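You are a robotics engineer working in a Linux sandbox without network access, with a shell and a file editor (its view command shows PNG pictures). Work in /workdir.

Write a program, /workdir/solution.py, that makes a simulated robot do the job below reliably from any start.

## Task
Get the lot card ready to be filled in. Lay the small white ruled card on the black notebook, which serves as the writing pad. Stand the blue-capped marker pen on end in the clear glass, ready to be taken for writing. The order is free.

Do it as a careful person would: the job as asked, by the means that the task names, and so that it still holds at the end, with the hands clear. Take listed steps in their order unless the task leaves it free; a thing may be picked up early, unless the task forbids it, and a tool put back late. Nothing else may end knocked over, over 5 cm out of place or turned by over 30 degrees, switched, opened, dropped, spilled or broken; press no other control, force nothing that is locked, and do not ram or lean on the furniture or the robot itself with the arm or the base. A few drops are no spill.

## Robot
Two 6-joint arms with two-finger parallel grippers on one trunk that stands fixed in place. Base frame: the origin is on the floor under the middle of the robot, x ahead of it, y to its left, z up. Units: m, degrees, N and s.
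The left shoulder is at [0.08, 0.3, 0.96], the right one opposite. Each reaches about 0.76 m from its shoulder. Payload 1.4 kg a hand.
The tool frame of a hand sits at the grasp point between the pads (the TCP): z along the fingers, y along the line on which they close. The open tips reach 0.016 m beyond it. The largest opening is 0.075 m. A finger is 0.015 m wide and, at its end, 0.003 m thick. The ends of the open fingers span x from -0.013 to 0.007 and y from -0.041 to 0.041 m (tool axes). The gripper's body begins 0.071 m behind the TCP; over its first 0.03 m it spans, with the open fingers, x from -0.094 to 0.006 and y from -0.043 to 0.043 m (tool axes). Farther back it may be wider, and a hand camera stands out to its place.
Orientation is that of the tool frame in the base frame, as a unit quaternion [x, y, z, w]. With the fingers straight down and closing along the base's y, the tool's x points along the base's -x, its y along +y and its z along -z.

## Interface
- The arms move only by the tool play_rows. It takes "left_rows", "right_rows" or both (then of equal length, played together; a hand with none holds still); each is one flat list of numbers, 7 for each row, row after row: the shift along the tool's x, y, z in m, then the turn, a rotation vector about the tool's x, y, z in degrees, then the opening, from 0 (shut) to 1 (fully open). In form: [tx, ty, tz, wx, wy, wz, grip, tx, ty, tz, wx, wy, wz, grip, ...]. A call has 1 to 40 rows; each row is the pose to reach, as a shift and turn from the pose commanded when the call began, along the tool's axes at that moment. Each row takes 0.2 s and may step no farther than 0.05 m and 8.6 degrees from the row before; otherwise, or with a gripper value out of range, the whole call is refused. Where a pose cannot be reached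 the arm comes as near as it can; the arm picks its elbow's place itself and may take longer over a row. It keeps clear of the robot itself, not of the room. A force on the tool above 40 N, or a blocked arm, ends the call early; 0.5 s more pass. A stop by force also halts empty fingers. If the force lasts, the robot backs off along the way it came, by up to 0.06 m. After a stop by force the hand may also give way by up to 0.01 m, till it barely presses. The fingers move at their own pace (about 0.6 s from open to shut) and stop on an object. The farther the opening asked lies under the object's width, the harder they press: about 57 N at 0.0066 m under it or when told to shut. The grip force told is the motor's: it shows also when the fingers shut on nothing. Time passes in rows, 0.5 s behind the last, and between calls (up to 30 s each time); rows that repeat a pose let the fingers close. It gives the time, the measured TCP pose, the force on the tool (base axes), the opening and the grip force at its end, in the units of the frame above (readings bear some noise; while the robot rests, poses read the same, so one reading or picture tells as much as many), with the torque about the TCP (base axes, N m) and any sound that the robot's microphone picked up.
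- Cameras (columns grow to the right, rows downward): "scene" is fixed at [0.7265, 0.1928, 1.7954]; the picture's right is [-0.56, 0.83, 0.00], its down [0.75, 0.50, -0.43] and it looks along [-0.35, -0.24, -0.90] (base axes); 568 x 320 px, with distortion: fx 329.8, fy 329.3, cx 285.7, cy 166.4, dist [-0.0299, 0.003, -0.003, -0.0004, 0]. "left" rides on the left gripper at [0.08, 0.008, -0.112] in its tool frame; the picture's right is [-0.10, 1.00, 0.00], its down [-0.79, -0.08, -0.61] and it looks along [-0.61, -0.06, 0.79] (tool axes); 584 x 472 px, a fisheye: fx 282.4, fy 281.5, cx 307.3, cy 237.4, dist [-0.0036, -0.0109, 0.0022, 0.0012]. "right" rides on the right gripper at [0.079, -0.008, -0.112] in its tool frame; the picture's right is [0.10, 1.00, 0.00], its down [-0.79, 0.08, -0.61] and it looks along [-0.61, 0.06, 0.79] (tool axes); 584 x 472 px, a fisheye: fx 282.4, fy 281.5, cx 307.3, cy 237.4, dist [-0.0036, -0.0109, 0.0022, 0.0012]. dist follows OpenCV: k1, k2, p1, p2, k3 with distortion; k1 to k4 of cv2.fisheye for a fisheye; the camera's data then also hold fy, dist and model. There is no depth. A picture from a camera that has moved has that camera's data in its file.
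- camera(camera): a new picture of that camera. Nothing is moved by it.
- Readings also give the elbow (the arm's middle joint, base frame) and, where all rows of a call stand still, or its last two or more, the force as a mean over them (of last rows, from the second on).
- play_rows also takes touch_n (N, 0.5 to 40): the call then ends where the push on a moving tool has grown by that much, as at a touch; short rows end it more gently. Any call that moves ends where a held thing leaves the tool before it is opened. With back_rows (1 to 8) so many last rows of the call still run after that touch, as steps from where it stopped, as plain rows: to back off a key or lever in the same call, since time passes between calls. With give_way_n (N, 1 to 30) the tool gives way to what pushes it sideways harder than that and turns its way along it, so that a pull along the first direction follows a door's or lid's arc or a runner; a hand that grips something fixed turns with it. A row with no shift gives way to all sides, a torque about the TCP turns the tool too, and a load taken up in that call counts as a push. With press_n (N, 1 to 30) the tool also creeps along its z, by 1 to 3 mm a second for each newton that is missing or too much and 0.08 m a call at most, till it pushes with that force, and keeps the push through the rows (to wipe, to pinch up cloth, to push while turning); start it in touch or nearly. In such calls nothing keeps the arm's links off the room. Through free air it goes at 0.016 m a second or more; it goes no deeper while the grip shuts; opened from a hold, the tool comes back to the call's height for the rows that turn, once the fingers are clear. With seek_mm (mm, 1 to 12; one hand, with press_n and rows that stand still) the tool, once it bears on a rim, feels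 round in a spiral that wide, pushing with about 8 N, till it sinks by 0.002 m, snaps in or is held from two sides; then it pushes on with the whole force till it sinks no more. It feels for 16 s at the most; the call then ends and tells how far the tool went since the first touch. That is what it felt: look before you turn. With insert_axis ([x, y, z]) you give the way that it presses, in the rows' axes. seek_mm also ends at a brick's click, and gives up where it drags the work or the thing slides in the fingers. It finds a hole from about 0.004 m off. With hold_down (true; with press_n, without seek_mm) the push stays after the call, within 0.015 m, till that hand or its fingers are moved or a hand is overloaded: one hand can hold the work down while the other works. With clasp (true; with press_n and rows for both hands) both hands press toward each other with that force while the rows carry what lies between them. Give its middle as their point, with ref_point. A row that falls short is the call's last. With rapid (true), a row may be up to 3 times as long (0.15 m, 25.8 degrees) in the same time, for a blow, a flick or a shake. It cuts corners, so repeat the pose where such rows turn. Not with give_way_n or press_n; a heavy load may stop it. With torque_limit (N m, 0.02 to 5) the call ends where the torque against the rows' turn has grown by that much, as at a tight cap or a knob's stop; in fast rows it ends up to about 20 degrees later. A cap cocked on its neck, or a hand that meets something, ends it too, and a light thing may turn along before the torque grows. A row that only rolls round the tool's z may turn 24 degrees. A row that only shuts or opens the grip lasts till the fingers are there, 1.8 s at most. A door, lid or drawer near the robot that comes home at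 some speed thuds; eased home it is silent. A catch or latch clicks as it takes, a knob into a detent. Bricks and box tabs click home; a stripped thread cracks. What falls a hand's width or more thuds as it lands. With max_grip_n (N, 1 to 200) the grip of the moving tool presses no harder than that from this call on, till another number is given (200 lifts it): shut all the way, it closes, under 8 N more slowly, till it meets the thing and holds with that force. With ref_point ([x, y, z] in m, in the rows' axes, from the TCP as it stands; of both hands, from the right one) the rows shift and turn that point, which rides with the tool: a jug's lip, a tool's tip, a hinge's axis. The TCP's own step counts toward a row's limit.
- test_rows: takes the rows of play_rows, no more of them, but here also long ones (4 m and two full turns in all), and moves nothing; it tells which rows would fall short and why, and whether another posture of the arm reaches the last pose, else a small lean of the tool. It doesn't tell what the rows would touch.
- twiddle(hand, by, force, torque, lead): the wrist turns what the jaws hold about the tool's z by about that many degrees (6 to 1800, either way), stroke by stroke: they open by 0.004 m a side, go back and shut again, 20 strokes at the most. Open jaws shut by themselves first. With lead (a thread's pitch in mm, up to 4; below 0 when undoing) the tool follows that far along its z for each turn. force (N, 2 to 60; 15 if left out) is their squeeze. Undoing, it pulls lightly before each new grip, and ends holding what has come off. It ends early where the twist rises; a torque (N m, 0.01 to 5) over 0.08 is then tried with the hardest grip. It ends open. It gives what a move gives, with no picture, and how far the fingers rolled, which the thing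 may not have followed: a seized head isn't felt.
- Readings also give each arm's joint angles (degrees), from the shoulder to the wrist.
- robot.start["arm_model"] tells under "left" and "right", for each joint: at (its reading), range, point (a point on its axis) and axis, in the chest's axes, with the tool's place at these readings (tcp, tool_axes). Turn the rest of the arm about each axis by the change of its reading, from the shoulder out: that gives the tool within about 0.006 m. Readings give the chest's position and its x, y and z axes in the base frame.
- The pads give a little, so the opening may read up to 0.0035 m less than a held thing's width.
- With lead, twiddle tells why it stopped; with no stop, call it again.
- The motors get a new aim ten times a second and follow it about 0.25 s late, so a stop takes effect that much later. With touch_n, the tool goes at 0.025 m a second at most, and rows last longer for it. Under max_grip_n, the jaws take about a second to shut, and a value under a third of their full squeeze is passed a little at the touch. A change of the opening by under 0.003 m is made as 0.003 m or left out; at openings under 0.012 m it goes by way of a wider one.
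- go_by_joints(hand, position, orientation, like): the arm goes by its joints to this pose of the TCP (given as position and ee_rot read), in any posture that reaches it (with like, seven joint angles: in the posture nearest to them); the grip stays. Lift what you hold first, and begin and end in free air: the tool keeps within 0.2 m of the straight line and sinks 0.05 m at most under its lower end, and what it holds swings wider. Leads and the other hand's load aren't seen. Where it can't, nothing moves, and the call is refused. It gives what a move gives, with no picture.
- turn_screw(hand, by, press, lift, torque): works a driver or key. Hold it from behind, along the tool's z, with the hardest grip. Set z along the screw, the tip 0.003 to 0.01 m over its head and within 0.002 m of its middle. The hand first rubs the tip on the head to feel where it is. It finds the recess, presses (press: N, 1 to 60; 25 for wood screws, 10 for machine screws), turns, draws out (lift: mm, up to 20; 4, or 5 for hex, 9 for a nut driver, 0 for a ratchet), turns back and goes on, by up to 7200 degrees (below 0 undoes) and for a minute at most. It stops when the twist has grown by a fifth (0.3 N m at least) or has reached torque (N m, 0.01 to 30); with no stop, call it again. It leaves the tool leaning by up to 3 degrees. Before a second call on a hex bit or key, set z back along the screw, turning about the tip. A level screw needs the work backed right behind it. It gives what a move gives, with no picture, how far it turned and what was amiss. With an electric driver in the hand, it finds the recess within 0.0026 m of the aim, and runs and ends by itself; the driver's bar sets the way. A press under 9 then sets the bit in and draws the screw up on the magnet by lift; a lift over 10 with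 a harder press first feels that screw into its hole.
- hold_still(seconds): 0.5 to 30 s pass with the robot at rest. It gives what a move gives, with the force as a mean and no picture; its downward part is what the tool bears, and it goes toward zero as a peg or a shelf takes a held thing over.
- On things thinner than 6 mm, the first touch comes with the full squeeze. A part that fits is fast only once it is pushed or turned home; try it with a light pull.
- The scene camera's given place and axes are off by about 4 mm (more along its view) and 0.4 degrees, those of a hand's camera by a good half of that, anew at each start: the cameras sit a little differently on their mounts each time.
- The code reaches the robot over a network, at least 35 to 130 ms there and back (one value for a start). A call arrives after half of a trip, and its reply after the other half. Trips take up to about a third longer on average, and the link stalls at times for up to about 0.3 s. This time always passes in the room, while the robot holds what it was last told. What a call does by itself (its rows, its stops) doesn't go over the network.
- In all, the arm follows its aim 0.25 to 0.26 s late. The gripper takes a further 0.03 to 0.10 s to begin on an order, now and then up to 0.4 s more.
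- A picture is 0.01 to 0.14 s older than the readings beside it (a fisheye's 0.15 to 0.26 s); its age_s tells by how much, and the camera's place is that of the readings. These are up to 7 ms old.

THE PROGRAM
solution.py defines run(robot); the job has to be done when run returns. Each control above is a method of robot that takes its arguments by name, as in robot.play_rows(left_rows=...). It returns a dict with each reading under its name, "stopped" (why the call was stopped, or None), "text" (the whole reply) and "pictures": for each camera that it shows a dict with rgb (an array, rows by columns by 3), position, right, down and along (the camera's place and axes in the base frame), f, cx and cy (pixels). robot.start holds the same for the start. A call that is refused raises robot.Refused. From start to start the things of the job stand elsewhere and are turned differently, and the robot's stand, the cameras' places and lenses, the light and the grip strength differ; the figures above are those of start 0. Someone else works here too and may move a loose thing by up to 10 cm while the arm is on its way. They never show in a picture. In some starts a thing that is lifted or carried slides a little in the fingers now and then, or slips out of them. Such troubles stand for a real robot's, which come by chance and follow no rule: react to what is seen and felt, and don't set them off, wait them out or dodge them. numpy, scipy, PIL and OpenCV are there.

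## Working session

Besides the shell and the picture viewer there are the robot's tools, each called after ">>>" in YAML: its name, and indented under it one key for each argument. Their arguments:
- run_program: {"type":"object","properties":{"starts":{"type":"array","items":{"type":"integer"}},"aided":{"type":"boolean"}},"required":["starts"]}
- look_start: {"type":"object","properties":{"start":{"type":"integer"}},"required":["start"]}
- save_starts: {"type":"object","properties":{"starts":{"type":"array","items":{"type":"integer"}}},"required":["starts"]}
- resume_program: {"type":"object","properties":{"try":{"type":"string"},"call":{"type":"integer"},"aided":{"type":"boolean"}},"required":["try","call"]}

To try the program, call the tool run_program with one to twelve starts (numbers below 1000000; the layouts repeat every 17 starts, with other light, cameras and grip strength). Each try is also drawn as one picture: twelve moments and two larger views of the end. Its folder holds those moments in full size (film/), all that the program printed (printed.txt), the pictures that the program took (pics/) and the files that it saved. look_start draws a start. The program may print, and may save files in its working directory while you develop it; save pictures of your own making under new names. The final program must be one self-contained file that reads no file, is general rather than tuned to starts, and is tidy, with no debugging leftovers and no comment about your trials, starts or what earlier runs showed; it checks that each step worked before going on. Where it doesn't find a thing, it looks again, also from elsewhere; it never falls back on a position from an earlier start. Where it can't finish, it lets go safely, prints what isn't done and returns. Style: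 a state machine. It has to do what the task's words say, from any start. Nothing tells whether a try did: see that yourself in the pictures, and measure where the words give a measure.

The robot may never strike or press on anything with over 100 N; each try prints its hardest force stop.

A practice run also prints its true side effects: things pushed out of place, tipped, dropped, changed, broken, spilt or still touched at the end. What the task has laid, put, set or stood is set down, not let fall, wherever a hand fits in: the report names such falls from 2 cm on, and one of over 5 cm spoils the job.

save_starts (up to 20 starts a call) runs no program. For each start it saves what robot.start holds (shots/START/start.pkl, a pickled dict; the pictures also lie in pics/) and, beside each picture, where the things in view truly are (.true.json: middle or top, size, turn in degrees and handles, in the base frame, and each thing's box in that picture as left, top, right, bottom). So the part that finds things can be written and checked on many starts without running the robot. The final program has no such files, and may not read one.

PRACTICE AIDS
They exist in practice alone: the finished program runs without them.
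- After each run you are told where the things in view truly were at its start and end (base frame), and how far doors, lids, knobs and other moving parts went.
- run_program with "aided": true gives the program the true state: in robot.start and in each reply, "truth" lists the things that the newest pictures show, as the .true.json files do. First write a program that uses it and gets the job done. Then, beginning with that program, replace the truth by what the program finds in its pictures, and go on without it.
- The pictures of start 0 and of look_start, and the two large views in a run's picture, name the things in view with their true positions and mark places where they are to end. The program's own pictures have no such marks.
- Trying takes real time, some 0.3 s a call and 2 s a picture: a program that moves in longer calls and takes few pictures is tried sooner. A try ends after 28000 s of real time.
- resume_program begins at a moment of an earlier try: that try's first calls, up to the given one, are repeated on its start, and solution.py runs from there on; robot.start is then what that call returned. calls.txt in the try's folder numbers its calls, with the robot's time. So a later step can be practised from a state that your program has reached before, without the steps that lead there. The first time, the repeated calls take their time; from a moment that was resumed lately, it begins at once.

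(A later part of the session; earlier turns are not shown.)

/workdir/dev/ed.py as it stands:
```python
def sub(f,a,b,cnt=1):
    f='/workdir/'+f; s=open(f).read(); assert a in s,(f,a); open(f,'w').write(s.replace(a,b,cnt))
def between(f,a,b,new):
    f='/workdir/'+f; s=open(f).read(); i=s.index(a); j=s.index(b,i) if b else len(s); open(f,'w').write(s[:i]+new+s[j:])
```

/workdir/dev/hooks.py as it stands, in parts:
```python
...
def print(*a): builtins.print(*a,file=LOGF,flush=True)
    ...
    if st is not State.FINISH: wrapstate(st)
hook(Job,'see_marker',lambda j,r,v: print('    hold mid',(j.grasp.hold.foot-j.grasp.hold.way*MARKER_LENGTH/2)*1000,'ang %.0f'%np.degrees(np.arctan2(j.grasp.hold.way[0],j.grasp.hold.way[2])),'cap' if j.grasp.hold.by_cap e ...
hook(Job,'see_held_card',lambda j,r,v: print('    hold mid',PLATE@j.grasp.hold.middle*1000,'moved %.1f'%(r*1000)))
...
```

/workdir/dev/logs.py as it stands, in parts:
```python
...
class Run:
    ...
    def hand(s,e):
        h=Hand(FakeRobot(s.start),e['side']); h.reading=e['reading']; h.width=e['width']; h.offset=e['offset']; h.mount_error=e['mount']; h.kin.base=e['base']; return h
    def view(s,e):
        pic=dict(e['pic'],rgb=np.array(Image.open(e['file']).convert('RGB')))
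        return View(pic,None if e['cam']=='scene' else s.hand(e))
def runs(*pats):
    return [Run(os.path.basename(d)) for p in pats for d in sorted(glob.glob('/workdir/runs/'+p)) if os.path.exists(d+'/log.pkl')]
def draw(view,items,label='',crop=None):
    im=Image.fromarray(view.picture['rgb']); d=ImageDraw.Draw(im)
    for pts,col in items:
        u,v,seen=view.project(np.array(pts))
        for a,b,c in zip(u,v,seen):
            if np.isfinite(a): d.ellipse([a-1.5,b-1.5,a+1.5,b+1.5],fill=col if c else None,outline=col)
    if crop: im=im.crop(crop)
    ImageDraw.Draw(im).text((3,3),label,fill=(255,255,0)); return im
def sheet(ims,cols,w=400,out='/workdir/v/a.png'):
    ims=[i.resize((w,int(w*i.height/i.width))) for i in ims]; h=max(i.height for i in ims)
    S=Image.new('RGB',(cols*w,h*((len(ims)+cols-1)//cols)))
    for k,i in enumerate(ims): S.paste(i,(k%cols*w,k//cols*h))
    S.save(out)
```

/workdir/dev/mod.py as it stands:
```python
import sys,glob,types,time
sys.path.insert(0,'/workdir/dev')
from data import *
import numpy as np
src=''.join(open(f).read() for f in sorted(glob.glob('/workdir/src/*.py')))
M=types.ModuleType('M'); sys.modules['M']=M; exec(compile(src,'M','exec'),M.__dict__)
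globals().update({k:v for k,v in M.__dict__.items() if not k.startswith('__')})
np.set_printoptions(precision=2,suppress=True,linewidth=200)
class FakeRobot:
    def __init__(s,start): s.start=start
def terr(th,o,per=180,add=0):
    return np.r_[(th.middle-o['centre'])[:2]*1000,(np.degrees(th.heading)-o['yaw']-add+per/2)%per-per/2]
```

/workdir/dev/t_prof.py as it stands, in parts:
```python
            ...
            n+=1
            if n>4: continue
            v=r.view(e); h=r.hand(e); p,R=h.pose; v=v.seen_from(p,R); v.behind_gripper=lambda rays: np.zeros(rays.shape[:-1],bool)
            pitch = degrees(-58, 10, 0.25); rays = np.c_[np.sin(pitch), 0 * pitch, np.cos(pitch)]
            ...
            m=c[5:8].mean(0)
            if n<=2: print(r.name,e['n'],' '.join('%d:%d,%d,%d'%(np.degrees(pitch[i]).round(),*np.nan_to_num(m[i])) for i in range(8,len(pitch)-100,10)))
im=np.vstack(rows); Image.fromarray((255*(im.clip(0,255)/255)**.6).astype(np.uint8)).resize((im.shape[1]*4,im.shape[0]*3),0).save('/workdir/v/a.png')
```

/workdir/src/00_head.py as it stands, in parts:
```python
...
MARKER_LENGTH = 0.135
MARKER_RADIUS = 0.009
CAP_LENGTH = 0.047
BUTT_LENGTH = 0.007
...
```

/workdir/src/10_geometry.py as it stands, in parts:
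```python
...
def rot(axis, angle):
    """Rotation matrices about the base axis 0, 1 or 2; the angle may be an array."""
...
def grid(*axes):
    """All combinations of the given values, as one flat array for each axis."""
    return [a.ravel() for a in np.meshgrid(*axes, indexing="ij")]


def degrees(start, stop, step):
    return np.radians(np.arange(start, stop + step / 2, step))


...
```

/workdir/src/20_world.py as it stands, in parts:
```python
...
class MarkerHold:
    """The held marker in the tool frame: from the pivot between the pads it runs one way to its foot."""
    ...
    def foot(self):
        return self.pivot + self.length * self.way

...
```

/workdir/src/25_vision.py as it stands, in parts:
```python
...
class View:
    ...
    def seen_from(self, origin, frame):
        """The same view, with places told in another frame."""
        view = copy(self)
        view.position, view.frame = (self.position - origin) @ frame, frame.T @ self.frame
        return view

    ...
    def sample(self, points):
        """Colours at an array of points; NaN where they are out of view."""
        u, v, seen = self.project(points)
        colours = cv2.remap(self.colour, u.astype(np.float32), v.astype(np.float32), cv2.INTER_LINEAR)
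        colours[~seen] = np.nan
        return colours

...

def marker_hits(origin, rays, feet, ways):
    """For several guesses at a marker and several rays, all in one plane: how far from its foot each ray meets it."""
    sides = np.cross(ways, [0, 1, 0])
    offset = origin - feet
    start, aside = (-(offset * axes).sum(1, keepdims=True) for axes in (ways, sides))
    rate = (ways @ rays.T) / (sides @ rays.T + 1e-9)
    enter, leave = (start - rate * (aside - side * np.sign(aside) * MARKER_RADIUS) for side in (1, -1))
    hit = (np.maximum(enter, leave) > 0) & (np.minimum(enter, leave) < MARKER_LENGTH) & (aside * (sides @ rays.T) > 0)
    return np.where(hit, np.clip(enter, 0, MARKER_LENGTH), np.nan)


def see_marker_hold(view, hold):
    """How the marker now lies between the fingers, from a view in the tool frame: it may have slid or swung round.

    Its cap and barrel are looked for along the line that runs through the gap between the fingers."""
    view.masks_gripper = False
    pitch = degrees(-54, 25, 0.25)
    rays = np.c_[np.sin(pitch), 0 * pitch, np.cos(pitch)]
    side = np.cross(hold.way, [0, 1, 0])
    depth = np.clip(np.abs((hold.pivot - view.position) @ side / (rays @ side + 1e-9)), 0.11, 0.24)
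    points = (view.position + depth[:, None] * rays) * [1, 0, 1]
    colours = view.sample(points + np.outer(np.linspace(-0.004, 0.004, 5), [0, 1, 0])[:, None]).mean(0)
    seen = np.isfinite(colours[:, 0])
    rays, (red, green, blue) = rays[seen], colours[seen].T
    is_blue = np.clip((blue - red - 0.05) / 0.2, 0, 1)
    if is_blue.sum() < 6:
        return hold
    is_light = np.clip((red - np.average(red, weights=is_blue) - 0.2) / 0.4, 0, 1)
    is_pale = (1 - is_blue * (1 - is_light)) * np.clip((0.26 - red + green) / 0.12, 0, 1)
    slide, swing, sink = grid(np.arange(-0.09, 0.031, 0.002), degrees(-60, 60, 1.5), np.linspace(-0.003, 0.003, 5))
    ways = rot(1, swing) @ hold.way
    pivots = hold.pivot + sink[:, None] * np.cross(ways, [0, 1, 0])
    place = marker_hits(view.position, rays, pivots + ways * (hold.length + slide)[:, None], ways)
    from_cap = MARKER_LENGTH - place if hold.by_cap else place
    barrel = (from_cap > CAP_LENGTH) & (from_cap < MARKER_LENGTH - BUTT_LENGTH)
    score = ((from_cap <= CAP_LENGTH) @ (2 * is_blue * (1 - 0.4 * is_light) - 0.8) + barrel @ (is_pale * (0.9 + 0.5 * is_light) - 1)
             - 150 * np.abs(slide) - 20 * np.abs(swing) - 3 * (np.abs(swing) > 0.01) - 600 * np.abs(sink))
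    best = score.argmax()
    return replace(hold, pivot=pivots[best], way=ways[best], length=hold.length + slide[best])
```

```bash
cd /workdir && for s in 30; do echo == $s; grep -v '^SURVEY\|CALIB\|pressed\|END\|standing' runs/022_start$s/log.txt | cut -c1-130 | sed '/SLIDE_CARD/,$d' | head -70; done
```

```text
== 30
    shift [ 7.6 -1.6 -1. ]
    shift [ 7.6 -1.6 -1. ]
INSPECT_GLASS t=47 call 25 c[ 8 -2] b[ 4 -2] m[4 1] g[ 8 -2]
TAKE_MARKER t=52 call 27 c[ 8 -2] b[ 4 -2] m[4 1] g[ 4 -3]
    [held marker pen t=67.3] [-39.3   1.6  32.9] tilt 1
    hold mid [  1.6   0.  -22.5] ang -3 butt moved 94.1
STAND_MARKER t=67 call 38 c[ 8 -2] b[ 4 -2] m- g[ 4 -3]
    hold mid [  0.1   0.  -22.6] ang -3 butt moved 1.5
    glass stays True ['0.70/0.70', '0.43/0.43']
    [held marker pen t=75.8] [-43.3  -0.4  31.2] tilt 13
    [moved tumbler t=75.8] [18.  6.  9.] to [ 604. -301.  837.] -13.0 21 tcp dist 67
    [moved tumbler t=78.0] [-21.  -7.  -9.] to [ 583. -308.  828.] -13.0 0 tcp dist 108
    lowered False reached 156 marker-glass [ 11.   0. 154.] tilt 1 lean 17
    [held marker pen t=83.1] [-40.   -2.7  32.2] tilt 17
    hold mid [ -0.    0.  -20.6] ang -3 butt moved 2.0
    glass stays True ['0.69/0.69', '0.53/0.53']
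    [held marker pen t=87.4] [-44.4  -1.4  30.6] tilt 13
    [moved tumbler t=87.4] [18.  5.  9.] to [ 602. -303.  837.] -15.0 21 tcp dist 65
    [moved tumbler t=89.6] [-22.  -6.  -9.] to [ 580. -309.  828.] -14.0 0 tcp dist 110
    lowered False reached 158 marker-glass [  9.  -1. 155.] tilt 1 lean 17
    hold mid [ -0.    0.  -20.6] ang -3 butt moved 0.0
    glass stays True ['0.69/0.69', '0.40/0.40']
    [moved tumbler t=99.1] [9. 3. 6.] to [ 590. -306.  834.] -15.0 11 tcp dist 69
    [moved tumbler t=101.1] [-9. -3. -6.] to [ 581. -309.  828.] -15.0 0 tcp dist 110
    lowered False reached 157 marker-glass [  7.  -2. 158.] tilt 2 lean 17
    [held marker pen t=106.2] [-40.6   1.3  31.3] tilt 17
    hold mid [ -0.1   0.  -18.6] ang -3 butt moved 2.0
    glass stays True ['0.70/0.70', '0.48/0.48']
    [moved tumbler t=110.5] [ 9. -4.  5.] to [ 590. -313.  833.] -15.0 11 tcp dist 69
    [moved tumbler t=112.5] [-8.  4. -5.] to [ 582. -309.  828.] -15.0 0 tcp dist 109
    [held marker pen t=114.9] [-43.   -2.3  29.4] tilt 2
    lowered False reached 155 marker-glass [  4.  -5. 156.] tilt 2 lean 17
    [held marker pen t=117.5] [-40.8   0.9  30.4] tilt 16
    hold mid [ -0.1   0.  -18.6] ang -3 butt moved 0.0
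    glass stays True ['0.70/0.70', '0.43/0.43']
    [moved tumbler t=121.8] [ 8. -4.  5.] to [ 590. -313.  833.] -15.0 10 tcp dist 69
    [moved tumbler t=123.8] [-10.   4.  -5.] to [ 580. -309.  828.] -16.0 0 tcp dist 111
    lowered False reached 149 marker-glass [  6.  -3. 152.] tilt 2 lean 17
    hold mid [ -0.1   0.  -18.6] ang -3 butt moved 0.0
    glass stays True ['0.70/0.70', '0.47/0.47']
    [moved tumbler t=133.3] [ 9. -3.  5.] to [ 589. -312.  833.] -14.0 11 tcp dist 69
    [moved tumbler t=135.3] [-9.  3. -5.] to [ 580. -309.  828.] -15.0 0 tcp dist 114
    [held marker pen t=137.7] [-43.9  -2.3  28.6] tilt 3
    lowered False reached 153 marker-glass [  3.  -3. 157.] tilt 3 lean 17
STAND_MARKER: the marker could not be brought into the glass
RECOVER t=138 call 86 c[ 8 -2] b[ 4 -2] m- g[ 1 -2]
    [held marker pen t=140.6] [-41.2   0.   31. ] tilt 2
INSPECT_GLASS t=152 call 92 c[ 8 -2] b[ 4 -2] m[5 1] g[10 -2]
TAKE_MARKER t=155 call 94 c[ 8 -2] b[ 4 -2] m[5 1] g[ 6 -3]
    hold mid [  2.4  -0.  -22.5] ang -5 butt moved 93.2
STAND_MARKER t=169 call 103 c[ 8 -2] b[ 4 -2] m- g[ 6 -3]
    hold mid [  2.5  -0.  -24.5] ang -5 butt moved 2.0
    glass stays True ['0.69/0.69', '0.40/0.40']
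    lowered False reached 154 marker-glass [  6.   0. 151.] tilt 1 lean 17
    hold mid [  2.5  -0.  -24.5] ang -5 butt moved 0.0
    glass stays True ['0.64/0.64', '0.34/0.34']
    [moved tumbler t=185.0] [9. 3. 5.] to [ 590. -306.  833.] -16.0 11 tcp dist 78
    [moved tumbler t=189.0] [-10.  -3.  -6.] to [ 582. -308.  828.] -16.0 0 tcp dist 108
    lowered False reached 157 marker-glass [  4.  -3. 153.] tilt 1 lean 17
    hold mid [  2.4  -0.  -22.5] ang -5 butt moved 2.0
    glass stays True ['0.64/0.64', '0.34/0.34']
    [held marker pen t=198.7] [-44.3  -2.2  28.6] tilt 13
    [moved tumbler t=198.7] [17.  6.  9.] to [ 600. -302.  837.] -18.0 21 tcp dist 65
    [moved tumbler t=201.0] [-21.  -8.  -9.] to [ 579. -310.  828.] -15.0 0 tcp dist 107
    lowered False reached 158 marker-glass [  7.  -2. 156.] tilt 3 lean 17
    hold mid [  2.4  -0.  -22.5] ang -5 butt moved 0.0
    glass stays True ['0.65/0.65', '0.38/0.38']
    [moved tumbler t=210.7] [17.  6.  8.] to [ 596. -304.  836.] -17.0 19 tcp dist 65
    [moved tumbler t=212.9] [-21. -11.  -8.] to [ 575. -315.  828.] -1.0 0 tcp dist 109
    lowered False reached 154 marker-glass [  9.   4. 155.] tilt 3 lean 17
```

```bash
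cd /workdir && for s in 24 31; do echo == $s; grep -v '^SURVEY\|CALIB\|pressed\|END\|standing' runs/022_start$s/log.txt | cut -c1-130 | sed '/SLIDE_CARD/,$d' | head -50; done; grep -h "lowered\|moved tumbler" runs/022_start{20,26,27,28,32,33}/log.txt | cut -c1-130; head -12 runs/022_start27/log.txt
```

```text
== 24
    shift [ 3.3 -1.4  2.3]
    shift [ 2.9 -0.9  2.3]
INSPECT_GLASS t=48 call 25 c[ 3 -1] b[ 2 -3] m[4 1] g[3 2]
TAKE_MARKER t=53 call 27 c[ 3 -1] b[ 2 -3] m[4 1] g[2 3]
    [moved marker pen t=60.8] [-53.  34.   0.] to [510. -48. 791.] -32.0 0 tcp dist 50
TAKE_MARKER: the fingers are not at the end of the marker
RECOVER t=63 call 34 c[ 3 -1] b[ 2 -3] m[ 57 -31] g[2 3]
INSPECT_GLASS t=74 call 39 c[ 3 -1] b[ 2 -2] m[4 0] g[3 2]
TAKE_MARKER t=77 call 41 c[ 3 -1] b[ 2 -2] m[4 0] g[2 3]
    [moved marker pen t=89.5] [-3. -6.  0.] to [507. -56. 791.] -31.0 0 tcp dist 48
    [held marker pen t=92.7] [-35.6  -0.7  44.4] tilt 10
    hold mid [-12.1  -0.   18.7] ang -51 butt moved 39.4
STAND_MARKER t=93 call 51 c[ 3 -1] b[ 2 -2] m- g[2 3]
    [held marker pen t=95.7] [ 15.6  12.1 128.9] tilt 0
   >> 95.7 stopped in row 10 (right hand): the held thing left the tool; the commanded pose is now the measured one
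STAND_MARKER: right hand: stopped in row 10 (right hand): the held thing left the tool; the commanded pose is now the measured one
RECOVER t=96 call 52 c[ 3 -1] b[ 2 -2] m- g[2 3]
INSPECT_GLASS t=100 call 54 c[ 3 -1] b[ 2 -3] m[1 0] g[3 2]
TAKE_MARKER t=103 call 56 c[ 3 -1] b[ 2 -3] m[1 0] g[2 3]
    [held marker pen t=116.6] [-21.9  -0.6  56.5] tilt 0
   >> 116.6 stopped in row 6 (right hand): the held thing left the tool; the commanded pose is now the measured one
TAKE_MARKER: right hand: stopped in row 6 (right hand): the held thing left the tool; the commanded pose is now the measured one
RECOVER t=117 call 65 c[ 3 -1] b[ 2 -3] m- g[2 3]
    [held marker pen t=119.9] [  2.8  -1.7 108.7] tilt 0
INSPECT_GLASS t=124 call 69 c[ 3 -1] b[ 2 -3] m[ 2 -1] g[3 2]
TAKE_MARKER t=128 call 71 c[ 3 -1] b[ 2 -3] m[ 2 -1] g[3 3]
    [held marker pen t=140.9] [-36.   -2.5  30.9] tilt 1
    hold mid [-34.8   0.   34. ] ang -55 butt moved 2.5
STAND_MARKER t=141 call 80 c[ 3 -1] b[ 2 -3] m- g[3 3]
    [held marker pen t=146.0] [-35.1   3.9  36.3] tilt 90
    hold mid [-39.7   0.   37.4] ang -55 butt moved 6.0
    glass stays False ['0.02/0.11', '0.23/0.23']
    [held marker pen t=152.1] [-34.4  -4.6  30.6] tilt 6
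    [held marker pen t=157.7] [-34.7   3.2  35.9] tilt 90
    hold mid [-41.3   0.   38.6] ang -55 butt moved 2.0
    glass stays None ['0.07/0.08', '-0.04/0.20']
    glass stays True ['0.37/0.37', '0.32/0.32']
    lowered True reached -4 marker-glass [-5.  1. 34.] tilt 91 lean 0
INSPECT_GLASS t=172 call 98 c[ 3 -1] b[ 2 -3] m- g[0 1]
== 31
    shift [ 6.  -5.1  3.6]
    shift [ 5.6 -4.7  3.6]
INSPECT_GLASS t=47 call 25 c[ 6 -5] b[ 3 -5] m[ 5 -5] g[ 4 -3]
TAKE_MARKER t=52 call 27 c[ 6 -5] b[ 3 -5] m[ 5 -5] g[ 0 -6]
    [moved marker pen t=57.9] [ 12. -96.   0.] to [ 554. -228.  791.] 92.0 0 tcp dist 84
TAKE_MARKER t=58 call 31 c[ 6 -5] b[ 3 -5] m[-14  91] g[ 0 -6]
    [held marker pen t=76.4] [48.   7.6 26. ] tilt 4
    hold mid [49.8  0.  28.7] ang 70 butt moved 1.5
STAND_MARKER t=76 call 41 c[ 6 -5] b[ 3 -5] m- g[ 0 -6]
STAND_MARKER: right hand: no clear way
RECOVER t=76 call 41 c[ 6 -5] b[ 3 -5] m- g[ 0 -6]
    [held marker pen t=83.3] [48.2  2.6 26.3] tilt 0
INSPECT_GLASS t=89 call 47 c[ 6 -5] b[ 3 -5] m[ 6 -8] g[ 4 -3]
TAKE_MARKER t=93 call 49 c[ 6 -5] b[ 3 -5] m[ 6 -8] g[ 0 -5]
    [held marker pen t=107.2] [50.1  7.7 12.2] tilt 1
    hold mid [53.  0. 16.] ang 85 butt moved 3.0
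STAND_MARKER t=107 call 58 c[ 6 -5] b[ 3 -5] m- g[ 0 -5]
    [held marker pen t=114.4] [46.9  4.8 18.4] tilt 91
    hold mid [52.8  0.  19. ] ang 85 butt moved 3.0
    glass stays True ['0.00/0.10', '0.45/0.45']
    glass stays True ['-0.02/0.14', '0.27/0.27']
    lowered True reached -5 marker-glass [ 0.  5. 34.] tilt 92 lean 0
INSPECT_GLASS t=129 call 71 c[ 6 -5] b[ 3 -5] m- g[ 0 -5]
    lowered True reached 0 marker-glass [ 3.  0. 34.] tilt 87 lean 5
    [moved tumbler t=32.0] [ 23. -47.   0.] to [ 513. -342.  828.] -130.0 0 tcp dist 356
    lowered True reached 2 marker-glass [ 2. -6. 34.] tilt 91 lean 0
    lowered True reached -13 marker-glass [ 0.  2. 34.] tilt 91 lean 6
    lowered True reached -9 marker-glass [-1. -2. 34.] tilt 89 lean 0
    lowered True reached -7 marker-glass [-1. -1. 34.] tilt 92 lean 0
    [moved tumbler t=47.5] [-27.  43.   0.] to [ 570. -332.  828.] 11.0 0 tcp dist 416
    lowered True reached -5 marker-glass [-1. -4. 34.] tilt 90 lean 0
SURVEY t=0 call 0 c- b- m- g-
CALIBRATE t=6 call 3 c[4 5] b[5 5] m[3 1] g[ 1 -2]
CALIBRATE: the views of the card do not agree
RECOVER t=26 call 13 c[4 5] b[5 5] m[3 1] g[ 1 -2]
SURVEY t=26 call 13 c[4 5] b[5 5] m[3 1] g[ 1 -2]
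CALIBRATE t=26 call 14 c[4 5] b[5 5] m[3 1] g[ 1 -2]
    shift [ 3.6  4.6 -0.2]
SURVEY t=47 call 24 c[4 5] b[5 5] m[3 1] g[ 1 -2]
CALIBRATE t=47 call 25 c[4 4] b[5 4] m[3 1] g[ 1 -2]
    shift [ 3.6  4.1 -0.2]
SURVEY t=70 call 35 c[4 4] b[5 4] m[3 1] g[ 1 -2]
INSPECT_GLASS t=70 call 36 c[4 4] b[5 4] m[3 1] g[ 1 -2]
```

```bash
cd /workdir/dev && cat > t_hold.py <<'E'
from logs import *
ims=[]; np.set_printoptions(precision=0); ALL=[]
for r in runs(*sys.argv[1:]):
    H0=None; n=0
    for k,e in enumerate(r.log):
        if e['hold'] and 'way' in e['hold'] and e['cam']!='scene':
            if e['state']=='TAKE_MARKER': H0=replace(MarkerHold(**e['hold']),length=.115); n=0
            n+=1
            if n>3 or H0 is None: continue
            v=r.view(e); h=r.hand(e); p,R=h.pose
            if h.width<.01: continue
            H=see_marker_hold(v.seen_from(p,R),H0)
            mid=H.foot-H.way*MARKER_LENGTH/2; true=(e['T']['marker pen']['centre']+r.shift-p)@R
            moved=1000*np.linalg.norm(H.foot-H0.foot); err=1000*np.linalg.norm((mid-true)[[0,2]]); ALL.append((moved,err))
            if moved>12:
                pts=p+(H.foot-np.outer(np.linspace(0,MARKER_LENGTH,10),H.way))@R.T
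                print(r.name,e['n'],'cap' if H0.by_cap else 'butt','plan %.0f'%np.degrees(np.arctan2(*H0.way[[0,2]])),mid*1000,'ang %.0f'%np.degrees(np.arctan2(*H.way[[0,2]])),'len %.0f'%(H.length*1000),'true',true*1000,'foot moved %.0f'%moved)
                ims.append(draw(v,[(pts,(0,255,0))],r.name[4:]+' %d'%e['n'],(200,60,420,340)))
A=np.array(ALL); print(len(A),'moved pct',np.percentile(A[:,0],[50,75,90,100]),'err',np.percentile(A[:,1],[50,75,90,100]))
if ims: sheet(ims[:16],8,200)
E
python t_hold.py '013*' '018*' '019*' '022*'; cp /workdir/v/a.png /workdir/v/b.png; sed -i 's/if n>4: continue/if n>2 or H0.by_cap or H0.way[0]>0: continue/; s/; v.behind_gripper=lambda rays: np.zeros(rays.shape\[:-1\],bool)/; v.masks_gripper=False/; s/if n<=2: print/if n<=1: print/; s/len(pitch)-100,10/len(pitch)-120,6/' t_prof.py; python t_prof.py '019*' '022*'
```

```text
019_start18 45 cap plan 50 [41.  0. 22.] ang 71 len 111 true [29.  0. 34.] foot moved 41
019_start29 98 cap plan -50 [-46.   0.  48.] ang -50 len 129 true [-39.  -1.  40.] foot moved 14
019_start29 159 cap plan -65 [-21.   0.  41.] ang -37 len 107 true [-27.   1.  41.] foot moved 58
022_start24 51 butt plan -65 [-12.  -0.  19.] ang -51 len 83 true [-36.  -1.  44.] foot moved 39
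022_start24 85 butt plan -55 [  4.  -0. -31.] ang -6 len 29 true [-34.  -5.  31.] foot moved 99
022_start27 67 cap plan -60 [-21.   0.  42.] ang -36 len 107 true [-24.   0.  33.] foot moved 50
022_start30 38 butt plan -60 [  2.   0. -23.] ang -3 len 37 true [-39.   2.  33.] foot moved 100
022_start30 40 butt plan -60 [  3.   0. -24.] ang -5 len 35 true [-42.  -1.  32.] foot moved 99
022_start30 46 butt plan -60 [  1.   0. -21.] ang -3 len 39 true [-42.   1.  31.] foot moved 99
022_start30 103 butt plan -60 [  2.  -0. -22.] ang -5 len 37 true [-39.   2.  34.] foot moved 99
022_start30 105 butt plan -60 [  3.  -0. -24.] ang -5 len 35 true [-42.   0.  33.] foot moved 99
022_start30 110 butt plan -60 [  2.  -0. -23.] ang -3 len 37 true [-42.   1.  31.] foot moved 100
022_start30 169 butt plan -65 [-28.  -0.  46.] ang -36 len 115 true [-40.  -1.  29.] foot moved 57
022_start33 49 cap plan 85 [47.  0.  2.] ang 100 len 115 true [42. -4. 11.] foot moved 29
81 moved pct [  4.   7.  57. 100.] err [ 6.  9. 21. 73.]
019_start19 41 -56:98,67,57 -54:103,69,60 -53:110,70,62 -52:113,71,62 -50:107,68,64 -48:64,87,128 -47:58,82,124 -46:186,190,181 -44:185,190,180 -42:181,185,175 -41:177,182,172 -40:173,176,168 -38:119,120,112 -36:113,113,106 -35:119,118,110 -34:33,49,79 -32:37,48,75 -30:33,44,75 -29:32,44,74 -28:33,44,74 -26:85,55,58 -24:101,59,54 -23:104,62,57 -22:103,63,58 -20:106,65,59
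022_start24 51 -56:129,116,109 -54:131,121,103 -53:154,144,130 -52:158,147,131 -50:119,108,92 -48:44,36,30 -47:63,45,39 -46:97,59,53 -44:97,58,53 -42:78,85,112 -41:62,75,108 -40:167,165,153 -38:161,158,147 -36:123,126,131 -35:160,157,146 -34:151,147,138 -32:117,112,104 -30:35,44,64 -29:34,46,70 -28:28,42,68 -26:28,42,68 -24:28,42,68 -23:96,70,72 -22:106,75,71 -20:110,80,76
022_start24 80 -56:104,104,80 -54:100,100,77 -53:105,105,87 -52:136,135,131 -50:74,69,65 -48:17,10,7 -47:88,56,49 -46:116,74,64 -44:85,91,118 -42:76,88,114 -41:189,185,172 -40:140,142,146 -38:164,161,152 -36:84,83,71 -35:59,59,49 -34:26,30,32 -32:14,20,29 -30:14,20,29 -29:14,21,30 -28:15,21,32 -26:78,49,47 -24:93,56,50 -23:94,57,51 -22:98,59,54 -20:98,58,53
022_start28 43 -56:139,126,122 -54:138,133,117 -53:151,146,128 -52:158,153,136 -50:122,116,99 -48:86,89,95 -47:50,69,100 -46:49,67,98 -44:155,158,147 -42:153,156,144 -41:151,154,142 -40:144,148,136 -38:139,142,133 -36:122,124,116 -35:111,111,102 -34:112,111,102 -32:120,120,110 -30:28,43,71 -29:31,43,66 -28:25,39,64 -26:25,39,64 -24:25,39,64 -23:76,61,66 -22:96,66,62 -20:97,66,62
022_start30 38 -56:15,15,10 -54:53,48,33 -53:146,141,129 -52:162,154,137 -50:149,145,126 -48:127,123,105 -47:157,153,136 -46:73,91,114 -44:64,84,110 -42:159,164,149 -41:157,162,146 -40:120,127,125 -38:113,122,121 -36:137,142,130 -35:131,135,125 -34:137,139,128 -32:46,61,88 -30:29,42,65 -29:26,41,66 -28:25,41,65 -26:26,41,65 -24:92,78,81 -23:111,85,79 -22:113,88,82 -20:118,93,88
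022_start30 103 -56:13,13,9 -54:61,58,43 -53:122,114,103 -52:139,128,113 -50:142,137,120 -48:119,116,98 -47:148,145,128 -46:70,85,104 -44:62,79,102 -42:135,140,128 -41:147,151,136 -40:117,125,121 -38:105,113,114 -36:131,135,123 -35:124,127,118 -34:129,131,120 -32:42,58,83 -30:27,40,62 -29:23,37,60 -28:23,38,61 -26:23,37,61 -24:83,70,73 -23:103,78,74 -22:107,83,77 -20:112,88,83
022_start30 167 -56:19,19,15 -54:162,158,139 -53:126,121,102 -52:150,146,129 -50:162,158,140 -48:40,28,23 -47:63,81,107 -46:62,81,109 -44:142,147,135 -42:161,166,150 -41:159,163,148 -40:110,119,125 -38:136,142,135 -36:139,143,132 -35:145,148,137 -34:146,148,136 -32:86,94,101 -30:46,62,89 -29:26,42,67 -28:26,43,68 -26:27,42,67 -24:35,44,64 -23:122,98,92 -22:125,100,95 -20:122,96,90
```

View /workdir/v/b.png

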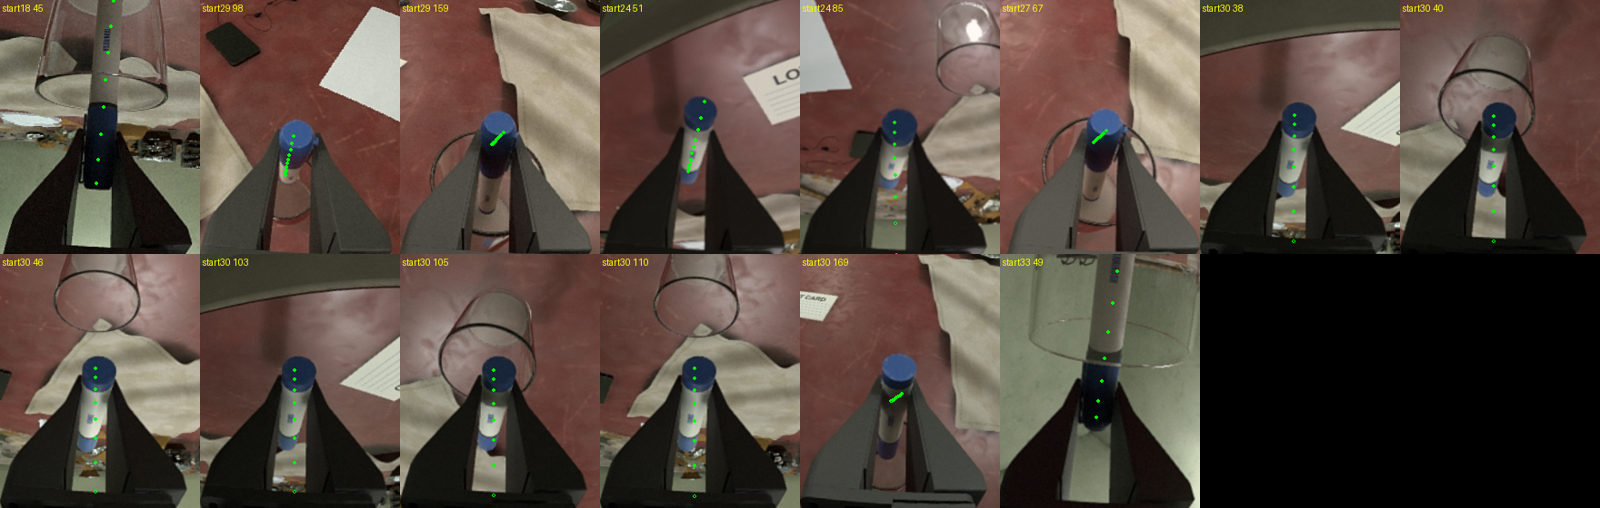

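View /workdir/v/a.png

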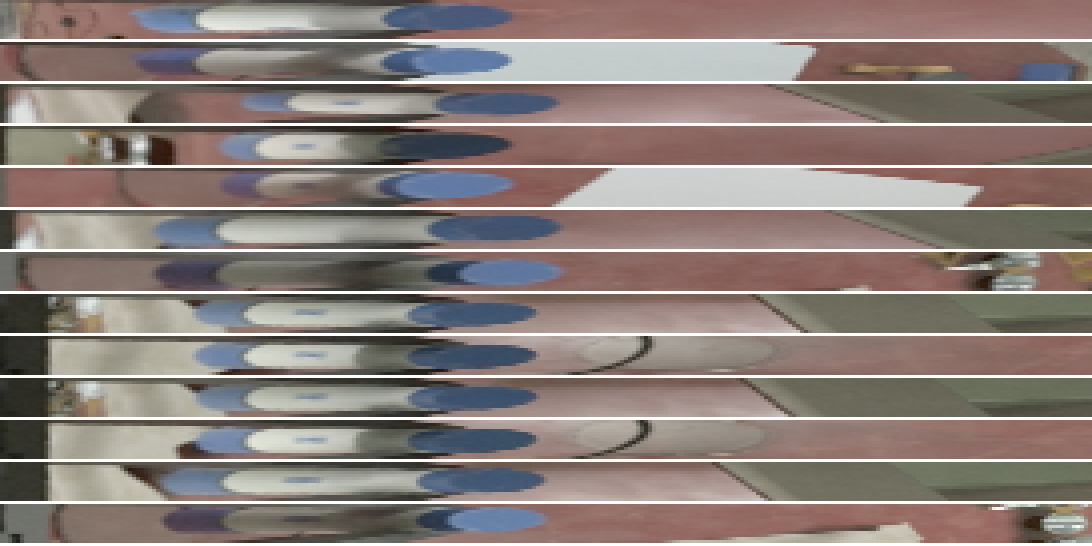

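```bash
cd /workdir && PYTHONPATH=dev python - <<'E'
from ed import *
V='src/25_vision.py'; J='src/40_job.py'
between(V,'def see_marker_hold',None,'''def see_marker_hold(view, hold, slide_reach, swing_reach):
    """How the marker now lies between the fingers, from a view in the tool frame: it may have slid or swung round.

    Its blue ends and pale barrel are looked for along the line that runs through the gap between the fingers."""
    view.masks_gripper = False
    pitch = degrees(-54, 12, 0.25)
    rays = np.c_[np.sin(pitch), 0 * pitch, np.cos(pitch)]
    side = np.cross(hold.way, [0, 1, 0])
    depth = np.clip(np.abs((hold.pivot - view.position) @ side / (rays @ side + 1e-9)), 0.11, 0.24)
    points = (view.position + depth[:, None] * rays) * [1, 0, 1]
    colours = view.sample(points + np.outer(np.linspace(-0.004, 0.004, 5), [0, 1, 0])[:, None]).mean(0)
    seen = np.isfinite(colours[:, 0])
    rays, colours = rays[seen], colours[seen]
    red, green, blue = colours.T
    is_blue = np.clip((blue - red - 0.02) / 0.2, 0, 1)
    is_pale = (1 - is_blue) * np.clip((0.36 - red + green) / 0.15, 0, 1)
    is_edge = np.minimum(np.linalg.norm(gaussian_filter1d(colours, 2, axis=0, order=1), axis=1) / 0.12, 1)
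    slide, swing, sink = grid(np.arange(-slide_reach, slide_reach + 0.001, 0.002), degrees(-swing_reach, swing_reach, 1.5),
                              np.linspace(-0.003, 0.003, 5))
    ways = rot(1, swing) @ hold.way
    pivots = hold.pivot + sink[:, None] * np.cross(ways, [0, 1, 0])
    place = marker_hits(view.position, rays, pivots + ways * (hold.length + slide)[:, None], ways)
    from_cap = MARKER_LENGTH - place if hold.by_cap else place
    barrel = (from_cap > CAP_LENGTH) & (from_cap < MARKER_LENGTH - BUTT_LENGTH)
    ends = np.isfinite(place) & ~barrel
    score = (ends @ (2 * is_blue - 0.9) + barrel @ (0.5 * is_pale - 0.25 - 0.3 * is_blue) + 3 * np.diff(ends) @ is_edge[1:]
             - 150 * np.abs(slide) - 12 * np.abs(swing) - 3 * (np.abs(swing) > 0.01) - 600 * np.abs(sink))
    best = score.argmax()
    return replace(hold, pivot=pivots[best], way=ways[best], length=hold.length + slide[best])
''')
E
cd dev; cat > t_hold.py <<'E'
from logs import *
ims=[]; np.set_printoptions(precision=0); ALL=[]; PERT=[]; CL=[]
for r in runs(*sys.argv[1:]):
    H0=None; n=0
    for k,e in enumerate(r.log):
        if e['hold'] and 'way' in e['hold'] and e['cam']!='scene':
            if e['state']=='TAKE_MARKER': H0=replace(MarkerHold(**e['hold']),length=.115); n=0
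            n+=1
            if n>3 or H0 is None: continue
            v=r.view(e); h=r.hand(e); p,R=h.pose
            if h.width<.01 or (n>1 and e['T']['marker pen']['centre'][2]<.9): continue
            w=v.seen_from(p,R); H=see_marker_hold(w,H0,.024,45)
            mid=H.foot-H.way*MARKER_LENGTH/2; true=(e['T']['marker pen']['centre']+r.shift-p)@R
            moved=1000*np.linalg.norm(H.foot-H0.foot); err=1000*np.linalg.norm((mid-true)[[0,2]]); ALL.append((moved,err,H0.way[0]))
            PERT.append([1000*np.linalg.norm(see_marker_hold(w,replace(H0,way=rot(1,np.radians(a))@H0.way,length=H0.length+s),.024,45).foot-H0.foot) for a,s in ((-25,0),(-12,0),(12,0),(25,0),(0,.012),(0,-.012))])
            if n==1: CL.append([1000*(see_marker_hold(w,replace(H0,length=H0.length+s),.08,0).length-.115) for s in (0,-.04,.04)])
            if moved>12:
                pts=p+(H.foot-np.outer(np.linspace(0,MARKER_LENGTH,10),H.way))@R.T
                print(r.name,e['n'],'cap' if H0.by_cap else 'butt','plan %.0f'%np.degrees(np.arctan2(*H0.way[[0,2]])),mid*1000,'ang %.0f'%np.degrees(np.arctan2(*H.way[[0,2]])),'len %.0f'%(H.length*1000),'true',true*1000,'foot moved %.0f'%moved)
                ims.append(draw(v,[(pts,(0,255,0))],r.name[4:]+' %d'%e['n'],(200,60,420,340)))
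A=np.array(ALL); print(len(A),'moved pct',np.percentile(A[:,0],[50,75,90,100]),'err',np.percentile(A[:,1],[50,75,90,100]))
P=np.array(PERT)
for nm,m in (('away',A[:,2]<0),('toward',A[:,2]>0)): print(nm,m.sum(),'perturbed: foot err pct 50/90/100\n',np.percentile(P[m],[50,90,100],axis=0))
print('closing',np.percentile(CL,[0,10,50,90,100],axis=0).T)
if ims: sheet(ims[:16],8,200)
E
python t_hold.py '013*' '018*' '019*' '022*'
```

```text
013_start0 40 butt plan 90 [51.  0.  5.] ang 99 len 119 true [49.  3. 12.] foot moved 16
019_start17 36 butt plan 90 [53.  0.  2.] ang 101 len 121 true [49.  2. 11.] foot moved 21
019_start17 39 butt plan 90 [53.  0.  3.] ang 99 len 121 true [43.  4. 12.] foot moved 18
019_start29 40 cap plan -50 [-45.  -0.  49.] ang -50 len 129 true [-34.  -1.  37.] foot moved 14
019_start29 98 cap plan -50 [-46.   0.  48.] ang -50 len 129 true [-39.  -1.  40.] foot moved 14
022_start24 51 butt plan -65 [-26.  -0.  34.] ang -51 len 103 true [-36.  -1.  44.] foot moved 31
022_start30 169 butt plan -65 [-47.  -0.   5.] ang -90 len 115 true [-40.  -1.  29.] foot moved 54
022_start31 41 butt plan 70 [49.  0. 36.] ang 64 len 123 true [48.  8. 26.] foot moved 17
022_start31 58 butt plan 85 [51.  0. 30.] ang 68 len 123 true [50.  8. 12.] foot moved 36
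65 moved pct [ 6.  9. 15. 54.] err [ 6.  9. 13. 26.]
away 52 perturbed: foot err pct 50/90/100
 [[ 7.  7.  7.  9.  6.  6.]
 [16. 11. 15. 52. 10. 10.]
 [53. 54. 54. 60. 54. 54.]]
toward 13 perturbed: foot err pct 50/90/100
 [[19. 16. 25. 25. 18. 10.]
 [52. 35. 29. 51. 29. 20.]
 [54. 52. 34. 59. 36. 36.]]
closing [[ -10.   -4.    2.    6.    8.]
 [-114.   -4.    2.    6.    8.]
 [ -10.   -4.    2.    8.   16.]]
```

```bash
cd /workdir/dev && cat > t_prof.py <<'E'
from logs import *
rows=[]
for r in runs(*sys.argv[1:]):
    for k,e in enumerate(r.log):
        if e['hold'] and 'way' in e['hold'] and e['cam']!='scene':
            if e['state']=='TAKE_MARKER': H0=MarkerHold(**e['hold']); n=0
            n+=1
            if n>2 or H0.way[0]<0: continue
            v=r.view(e); h=r.hand(e); p,R=h.pose; v=v.seen_from(p,R); v.masks_gripper=False
            pitch = degrees(-54, 12, 0.25); rays = np.c_[np.sin(pitch), 0 * pitch, np.cos(pitch)]
            side = np.cross(H0.way, [0, 1, 0])
            depth = np.clip(np.abs((H0.pivot - v.position) @ side / (rays @ side + 1e-9)), 0.09, 0.24)
            points = (v.position + depth[:, None] * rays) * [1, 0, 1]
            Y=np.linspace(-.016,.016,65); L=v.sample(points + np.outer(Y, [0, 1, 0])[:, None]); c=np.exp(L)-10
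            rows.append(np.nan_to_num(c)[::2]); rows.append(np.zeros((1,)+c.shape[1:])+255)
            E=np.nan_to_num(np.linalg.norm(gaussian_filter1d(L,1,axis=0,order=1),axis=2))
            out=[]
            for i in range(120,250,20):
                e_=E[:,i-4:i+5].mean(1); a=Y[4+e_[4:24].argmax()]; b=Y[41+e_[41:61].argmax()]; out.append('%.0f:%.1f/%.1f(%.2f)'%(np.degrees(pitch[i]),(b-a)*500,(a+b)*500,min(e_[4:24].max(),e_[41:61].max())))
            print(r.name[4:],e['n'],H0.by_cap,'%.0f'%np.degrees(np.arctan2(*H0.way[[0,2]])),*out)
im=np.vstack(rows); Image.fromarray((255*(im.clip(0,255)/255)**.6).astype(np.uint8)).resize((im.shape[1]*4,im.shape[0]*2),0).save('/workdir/v/a.png')
E
python t_prof.py '013*' '019*' '022*'
```

```text
start0 40 False 90 -24:8.2/1.3(0.29) -19:8.2/0.8(0.31) -14:8.2/0.8(0.31) -9:8.2/0.8(0.34) -4:8.5/0.5(0.20) 1:8.8/0.8(0.23) 6:8.8/0.3(0.23)
start0 42 False 90 -24:6.0/0.5(0.09) -19:7.2/-1.3(0.15) -14:7.2/-1.3(0.13) -9:8.0/-0.5(0.10) -4:8.5/-1.0(0.32) 1:8.8/-0.7(0.31) 6:8.8/-0.7(0.37)
start17 36 False 90 -24:8.2/-2.3(0.33) -19:8.2/-2.3(0.37) -14:8.2/-2.3(0.35) -9:8.2/-2.3(0.39) -4:6.5/-0.5(0.22) 1:8.2/-2.7(0.24) 6:8.5/-3.0(0.23)
start17 39 False 90 -24:7.5/-0.5(0.12) -19:7.5/-0.5(0.10) -14:8.0/0.0(0.13) -9:8.0/0.0(0.13) -4:8.2/-0.3(0.39) 1:8.5/0.0(0.33) 6:8.8/0.3(0.39)
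start18 36 True 50 -24:8.5/2.0(0.31) -19:8.2/1.8(0.31) -14:8.2/1.8(0.35) -9:8.2/1.8(0.37) -4:8.2/2.2(0.37) 1:7.3/2.3(0.08) 6:10.2/-1.7(0.02)
start18 38 True 50 -24:8.2/0.3(0.25) -19:8.2/0.3(0.17) -14:8.0/0.0(0.15) -9:8.5/0.5(0.03) -4:8.2/0.3(0.13) 1:8.5/0.0(0.11) 6:11.2/1.8(0.03)
start30 243 True 100 -24:8.5/0.0(0.32) -19:8.2/-0.3(0.19) -14:8.0/0.0(0.19) -9:7.2/0.7(0.13) -4:7.5/1.0(0.16) 1:7.5/1.0(0.20) 6:7.5/1.0(0.18)
start30 245 True 100 -24:7.8/0.8(0.42) -19:8.0/1.0(0.12) -14:7.5/0.5(0.08) -9:5.8/-1.2(0.21) -4:5.8/-1.2(0.24) 1:8.2/1.3(0.07) 6:8.0/1.5(0.09)
start31 41 False 70 -24:8.2/0.8(0.41) -19:8.2/0.8(0.37) -14:8.2/0.8(0.35) -9:8.2/0.8(0.38) -4:8.2/0.8(0.19) 1:8.8/1.3(0.23) 6:8.8/1.3(0.18)
start31 58 False 85 -24:8.5/0.5(0.38) -19:8.2/0.8(0.42) -14:8.2/0.8(0.38) -9:8.2/0.8(0.40) -4:8.2/0.8(0.30) 1:6.5/-1.0(0.28) 6:6.7/-0.8(0.25)
start31 60 False 85 -24:8.0/0.0(0.29) -19:8.0/0.0(0.18) -14:7.8/0.3(0.13) -9:7.8/0.3(0.11) -4:8.2/0.3(0.33) 1:9.5/1.5(0.52) 6:9.5/1.5(0.54)
start33 40 True 85 -24:6.8/-2.3(0.29) -19:8.5/0.0(0.22) -14:8.8/0.3(0.24) -9:8.8/0.3(0.24) -4:8.5/0.5(0.25) 1:8.5/0.5(0.25) 6:8.5/0.5(0.27)
start33 42 True 85 -24:8.5/-0.5(0.25) -19:8.5/0.0(0.23) -14:8.5/0.0(0.24) -9:8.5/0.0(0.30) -4:8.5/0.0(0.29) 1:8.5/0.0(0.18) 6:8.8/0.3(0.11)
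```

View /workdir/v/a.png

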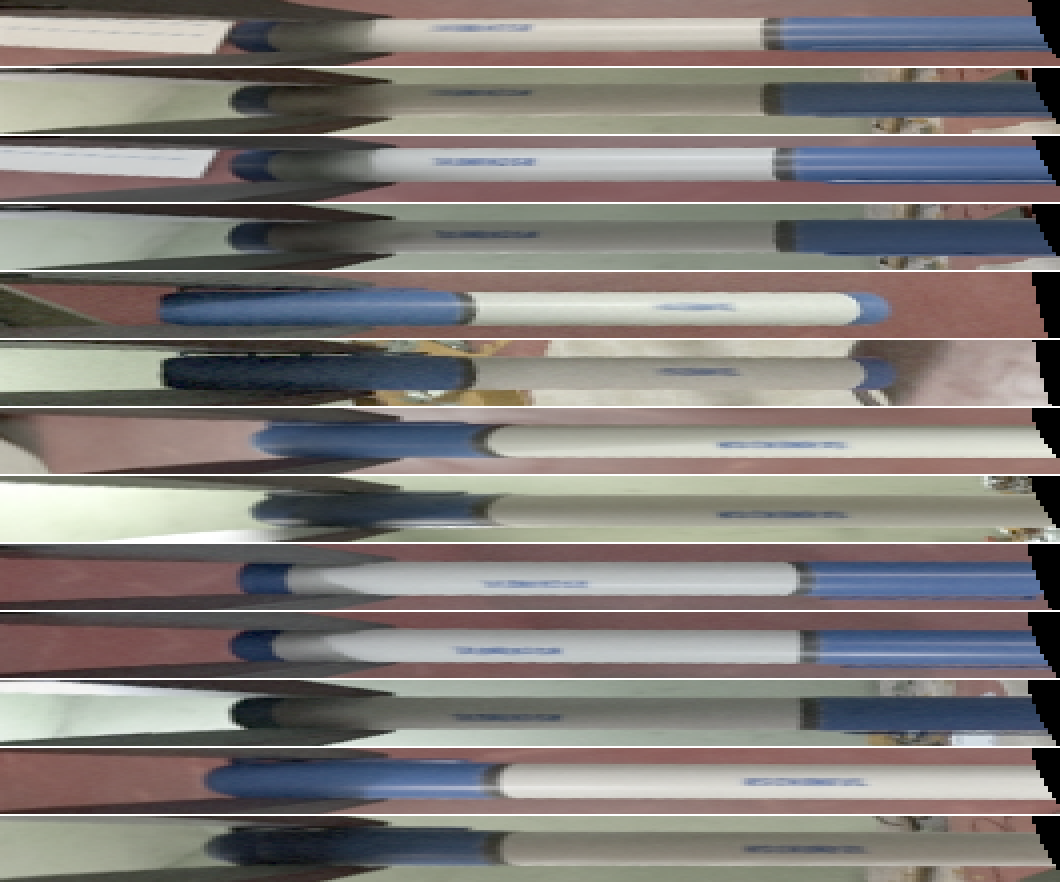

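```bash
cd /workdir && PYTHONPATH=dev python - <<'E'
from ed import *
V='src/25_vision.py'
between(V,'def marker_hits',None,'''def marker_hits(origin, rays, feet, ways):
    """For several guesses at a marker and several rays, all in one plane: how far from its foot each ray
    meets it (NaN for a miss), and how far the ray runs to its axis."""
    sides = np.cross(ways, [0, 1, 0])
    start, aside = (((feet - origin) * axes).sum(1, keepdims=True) for axes in (ways, sides))
    closing = sides @ rays.T + 1e-9
    enter, leave = ((aside + side * np.sign(aside) * MARKER_RADIUS) / closing * (ways @ rays.T) - start for side in (-1, 1))
    hit = (np.maximum(enter, leave) > -MARKER_LENGTH) & (np.minimum(enter, leave) < 0) & (aside * closing > 0)
    return np.where(hit, np.clip(-enter, 0, MARKER_LENGTH), np.nan), np.abs(aside / closing)


def see_marker_hold(view, hold, slide_reach, swing_reach):
    """How the marker now lies between the fingers, from a view in the tool frame: it may have slid or swung round.

    Its blue ends, its pale barrel and its sides are looked for in a strip through the gap between the fingers."""
    view.masks_gripper = False
    pitch, step, middle = degrees(-54, 8, 0.25), 0.0004, 40
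    rays = np.c_[np.sin(pitch), 0 * pitch, np.cos(pitch)]
    depth = np.clip(marker_hits(view.position, rays, hold.foot[None], hold.way[None])[1][0], 0.09, 0.24)
    line = (view.position + depth[:, None] * rays) * [1, 0, 1]
    strip = np.nan_to_num(view.sample(line + np.outer(np.arange(-middle, middle + 1), [0, step, 0])[:, None]))
    colours = strip[middle - 10:middle + 11].mean(0)
    red, green, blue = colours.T
    is_blue = np.clip((blue - red - 0.02) / 0.2, 0, 1)
    is_pale = (1 - is_blue) * np.clip((0.36 - red + green) / 0.15, 0, 1)
    is_end, is_side = (np.minimum(np.linalg.norm(gaussian_filter1d(x, 1.5, axis=0, order=1), axis=-1) / full, 1)
                       for x, full in ((colours, 0.15), (strip, 0.2)))
    widths, centres = np.ogrid[:33, middle - 8:middle + 9]
    has_width = np.minimum(is_side[centres - widths], is_side[centres + widths]).max(1) * (pitch > np.radians(-22))
    has_width -= has_width.mean(0)

    slide, swing, sink = grid(np.arange(-slide_reach, slide_reach + 0.001, 0.002), degrees(-swing_reach, swing_reach, 1.5),
                              np.linspace(-0.003, 0.003, 5))
    ways = rot(1, swing) @ hold.way
    pivots = hold.pivot + sink[:, None] * np.cross(ways, [0, 1, 0])
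    place, distance = marker_hits(view.position, rays, pivots + ways * (hold.length + slide)[:, None], ways)
    from_cap = MARKER_LENGTH - place if hold.by_cap else place
    barrel = (from_cap > CAP_LENGTH) & (from_cap < MARKER_LENGTH - BUTT_LENGTH)
    ends = np.isfinite(place) & ~barrel
    width = np.minimum(np.where(barrel, BARREL_RADIUS, MARKER_RADIUS) * depth / (distance * step + 1e-9) + 0.5, 32).astype(int)
    score = (ends @ (2 * is_blue - 0.9) + barrel @ (0.5 * is_pale - 0.25 - 0.3 * is_blue) + 3 * np.diff(ends) @ is_end[1:]
             + 0.6 * (has_width[width, np.arange(len(rays))] * (barrel | ends)).sum(1)
             - 150 * np.abs(slide) - 12 * np.abs(swing) - 3 * (np.abs(swing) > 0.01) - 600 * np.abs(sink))
    best = score.argmax()
    return replace(hold, pivot=pivots[best], way=ways[best], length=hold.length + slide[best])
''')
sub('src/00_head.py','MARKER_RADIUS = 0.009\n','MARKER_RADIUS = 0.0088\nBARREL_RADIUS = 0.0083\n')
E
cd dev; time python t_hold.py '013*' '018*' '019*' '022*'
```

```text
019_start29 98 cap plan -50 [-45.   0.  47.] ang -50 len 127 true [-39.  -1.  40.] foot moved 12
022_start24 51 butt plan -65 [-22.  -0.  29.] ang -53 len 97 true [-36.  -1.  44.] foot moved 31
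022_start30 169 butt plan -65 [-49.  -0.   6.] ang -90 len 117 true [-40.  -1.  29.] foot moved 53
65 moved pct [ 6.  7. 10. 53.] err [ 6.  8. 10. 25.]
away 52 perturbed: foot err pct 50/90/100
 [[ 6.  6.  6. 11.  6.  6.]
 [11. 11. 13. 51. 12. 10.]
 [53. 53. 53. 56. 53. 53.]]
toward 13 perturbed: foot err pct 50/90/100
 [[ 6.  7.  8.  9.  7.  7.]
 [12. 11. 12. 15. 10. 10.]
 [16. 27. 23. 17. 11. 11.]]
closing [[  -8.   -4.    2.    6.   10.]
 [-116.   -6.    2.    6.   10.]
 [  -8.   -4.    4.    8.   10.]]
real	0m30.063s
user	0m55.180s
sys	0m3.968s
```

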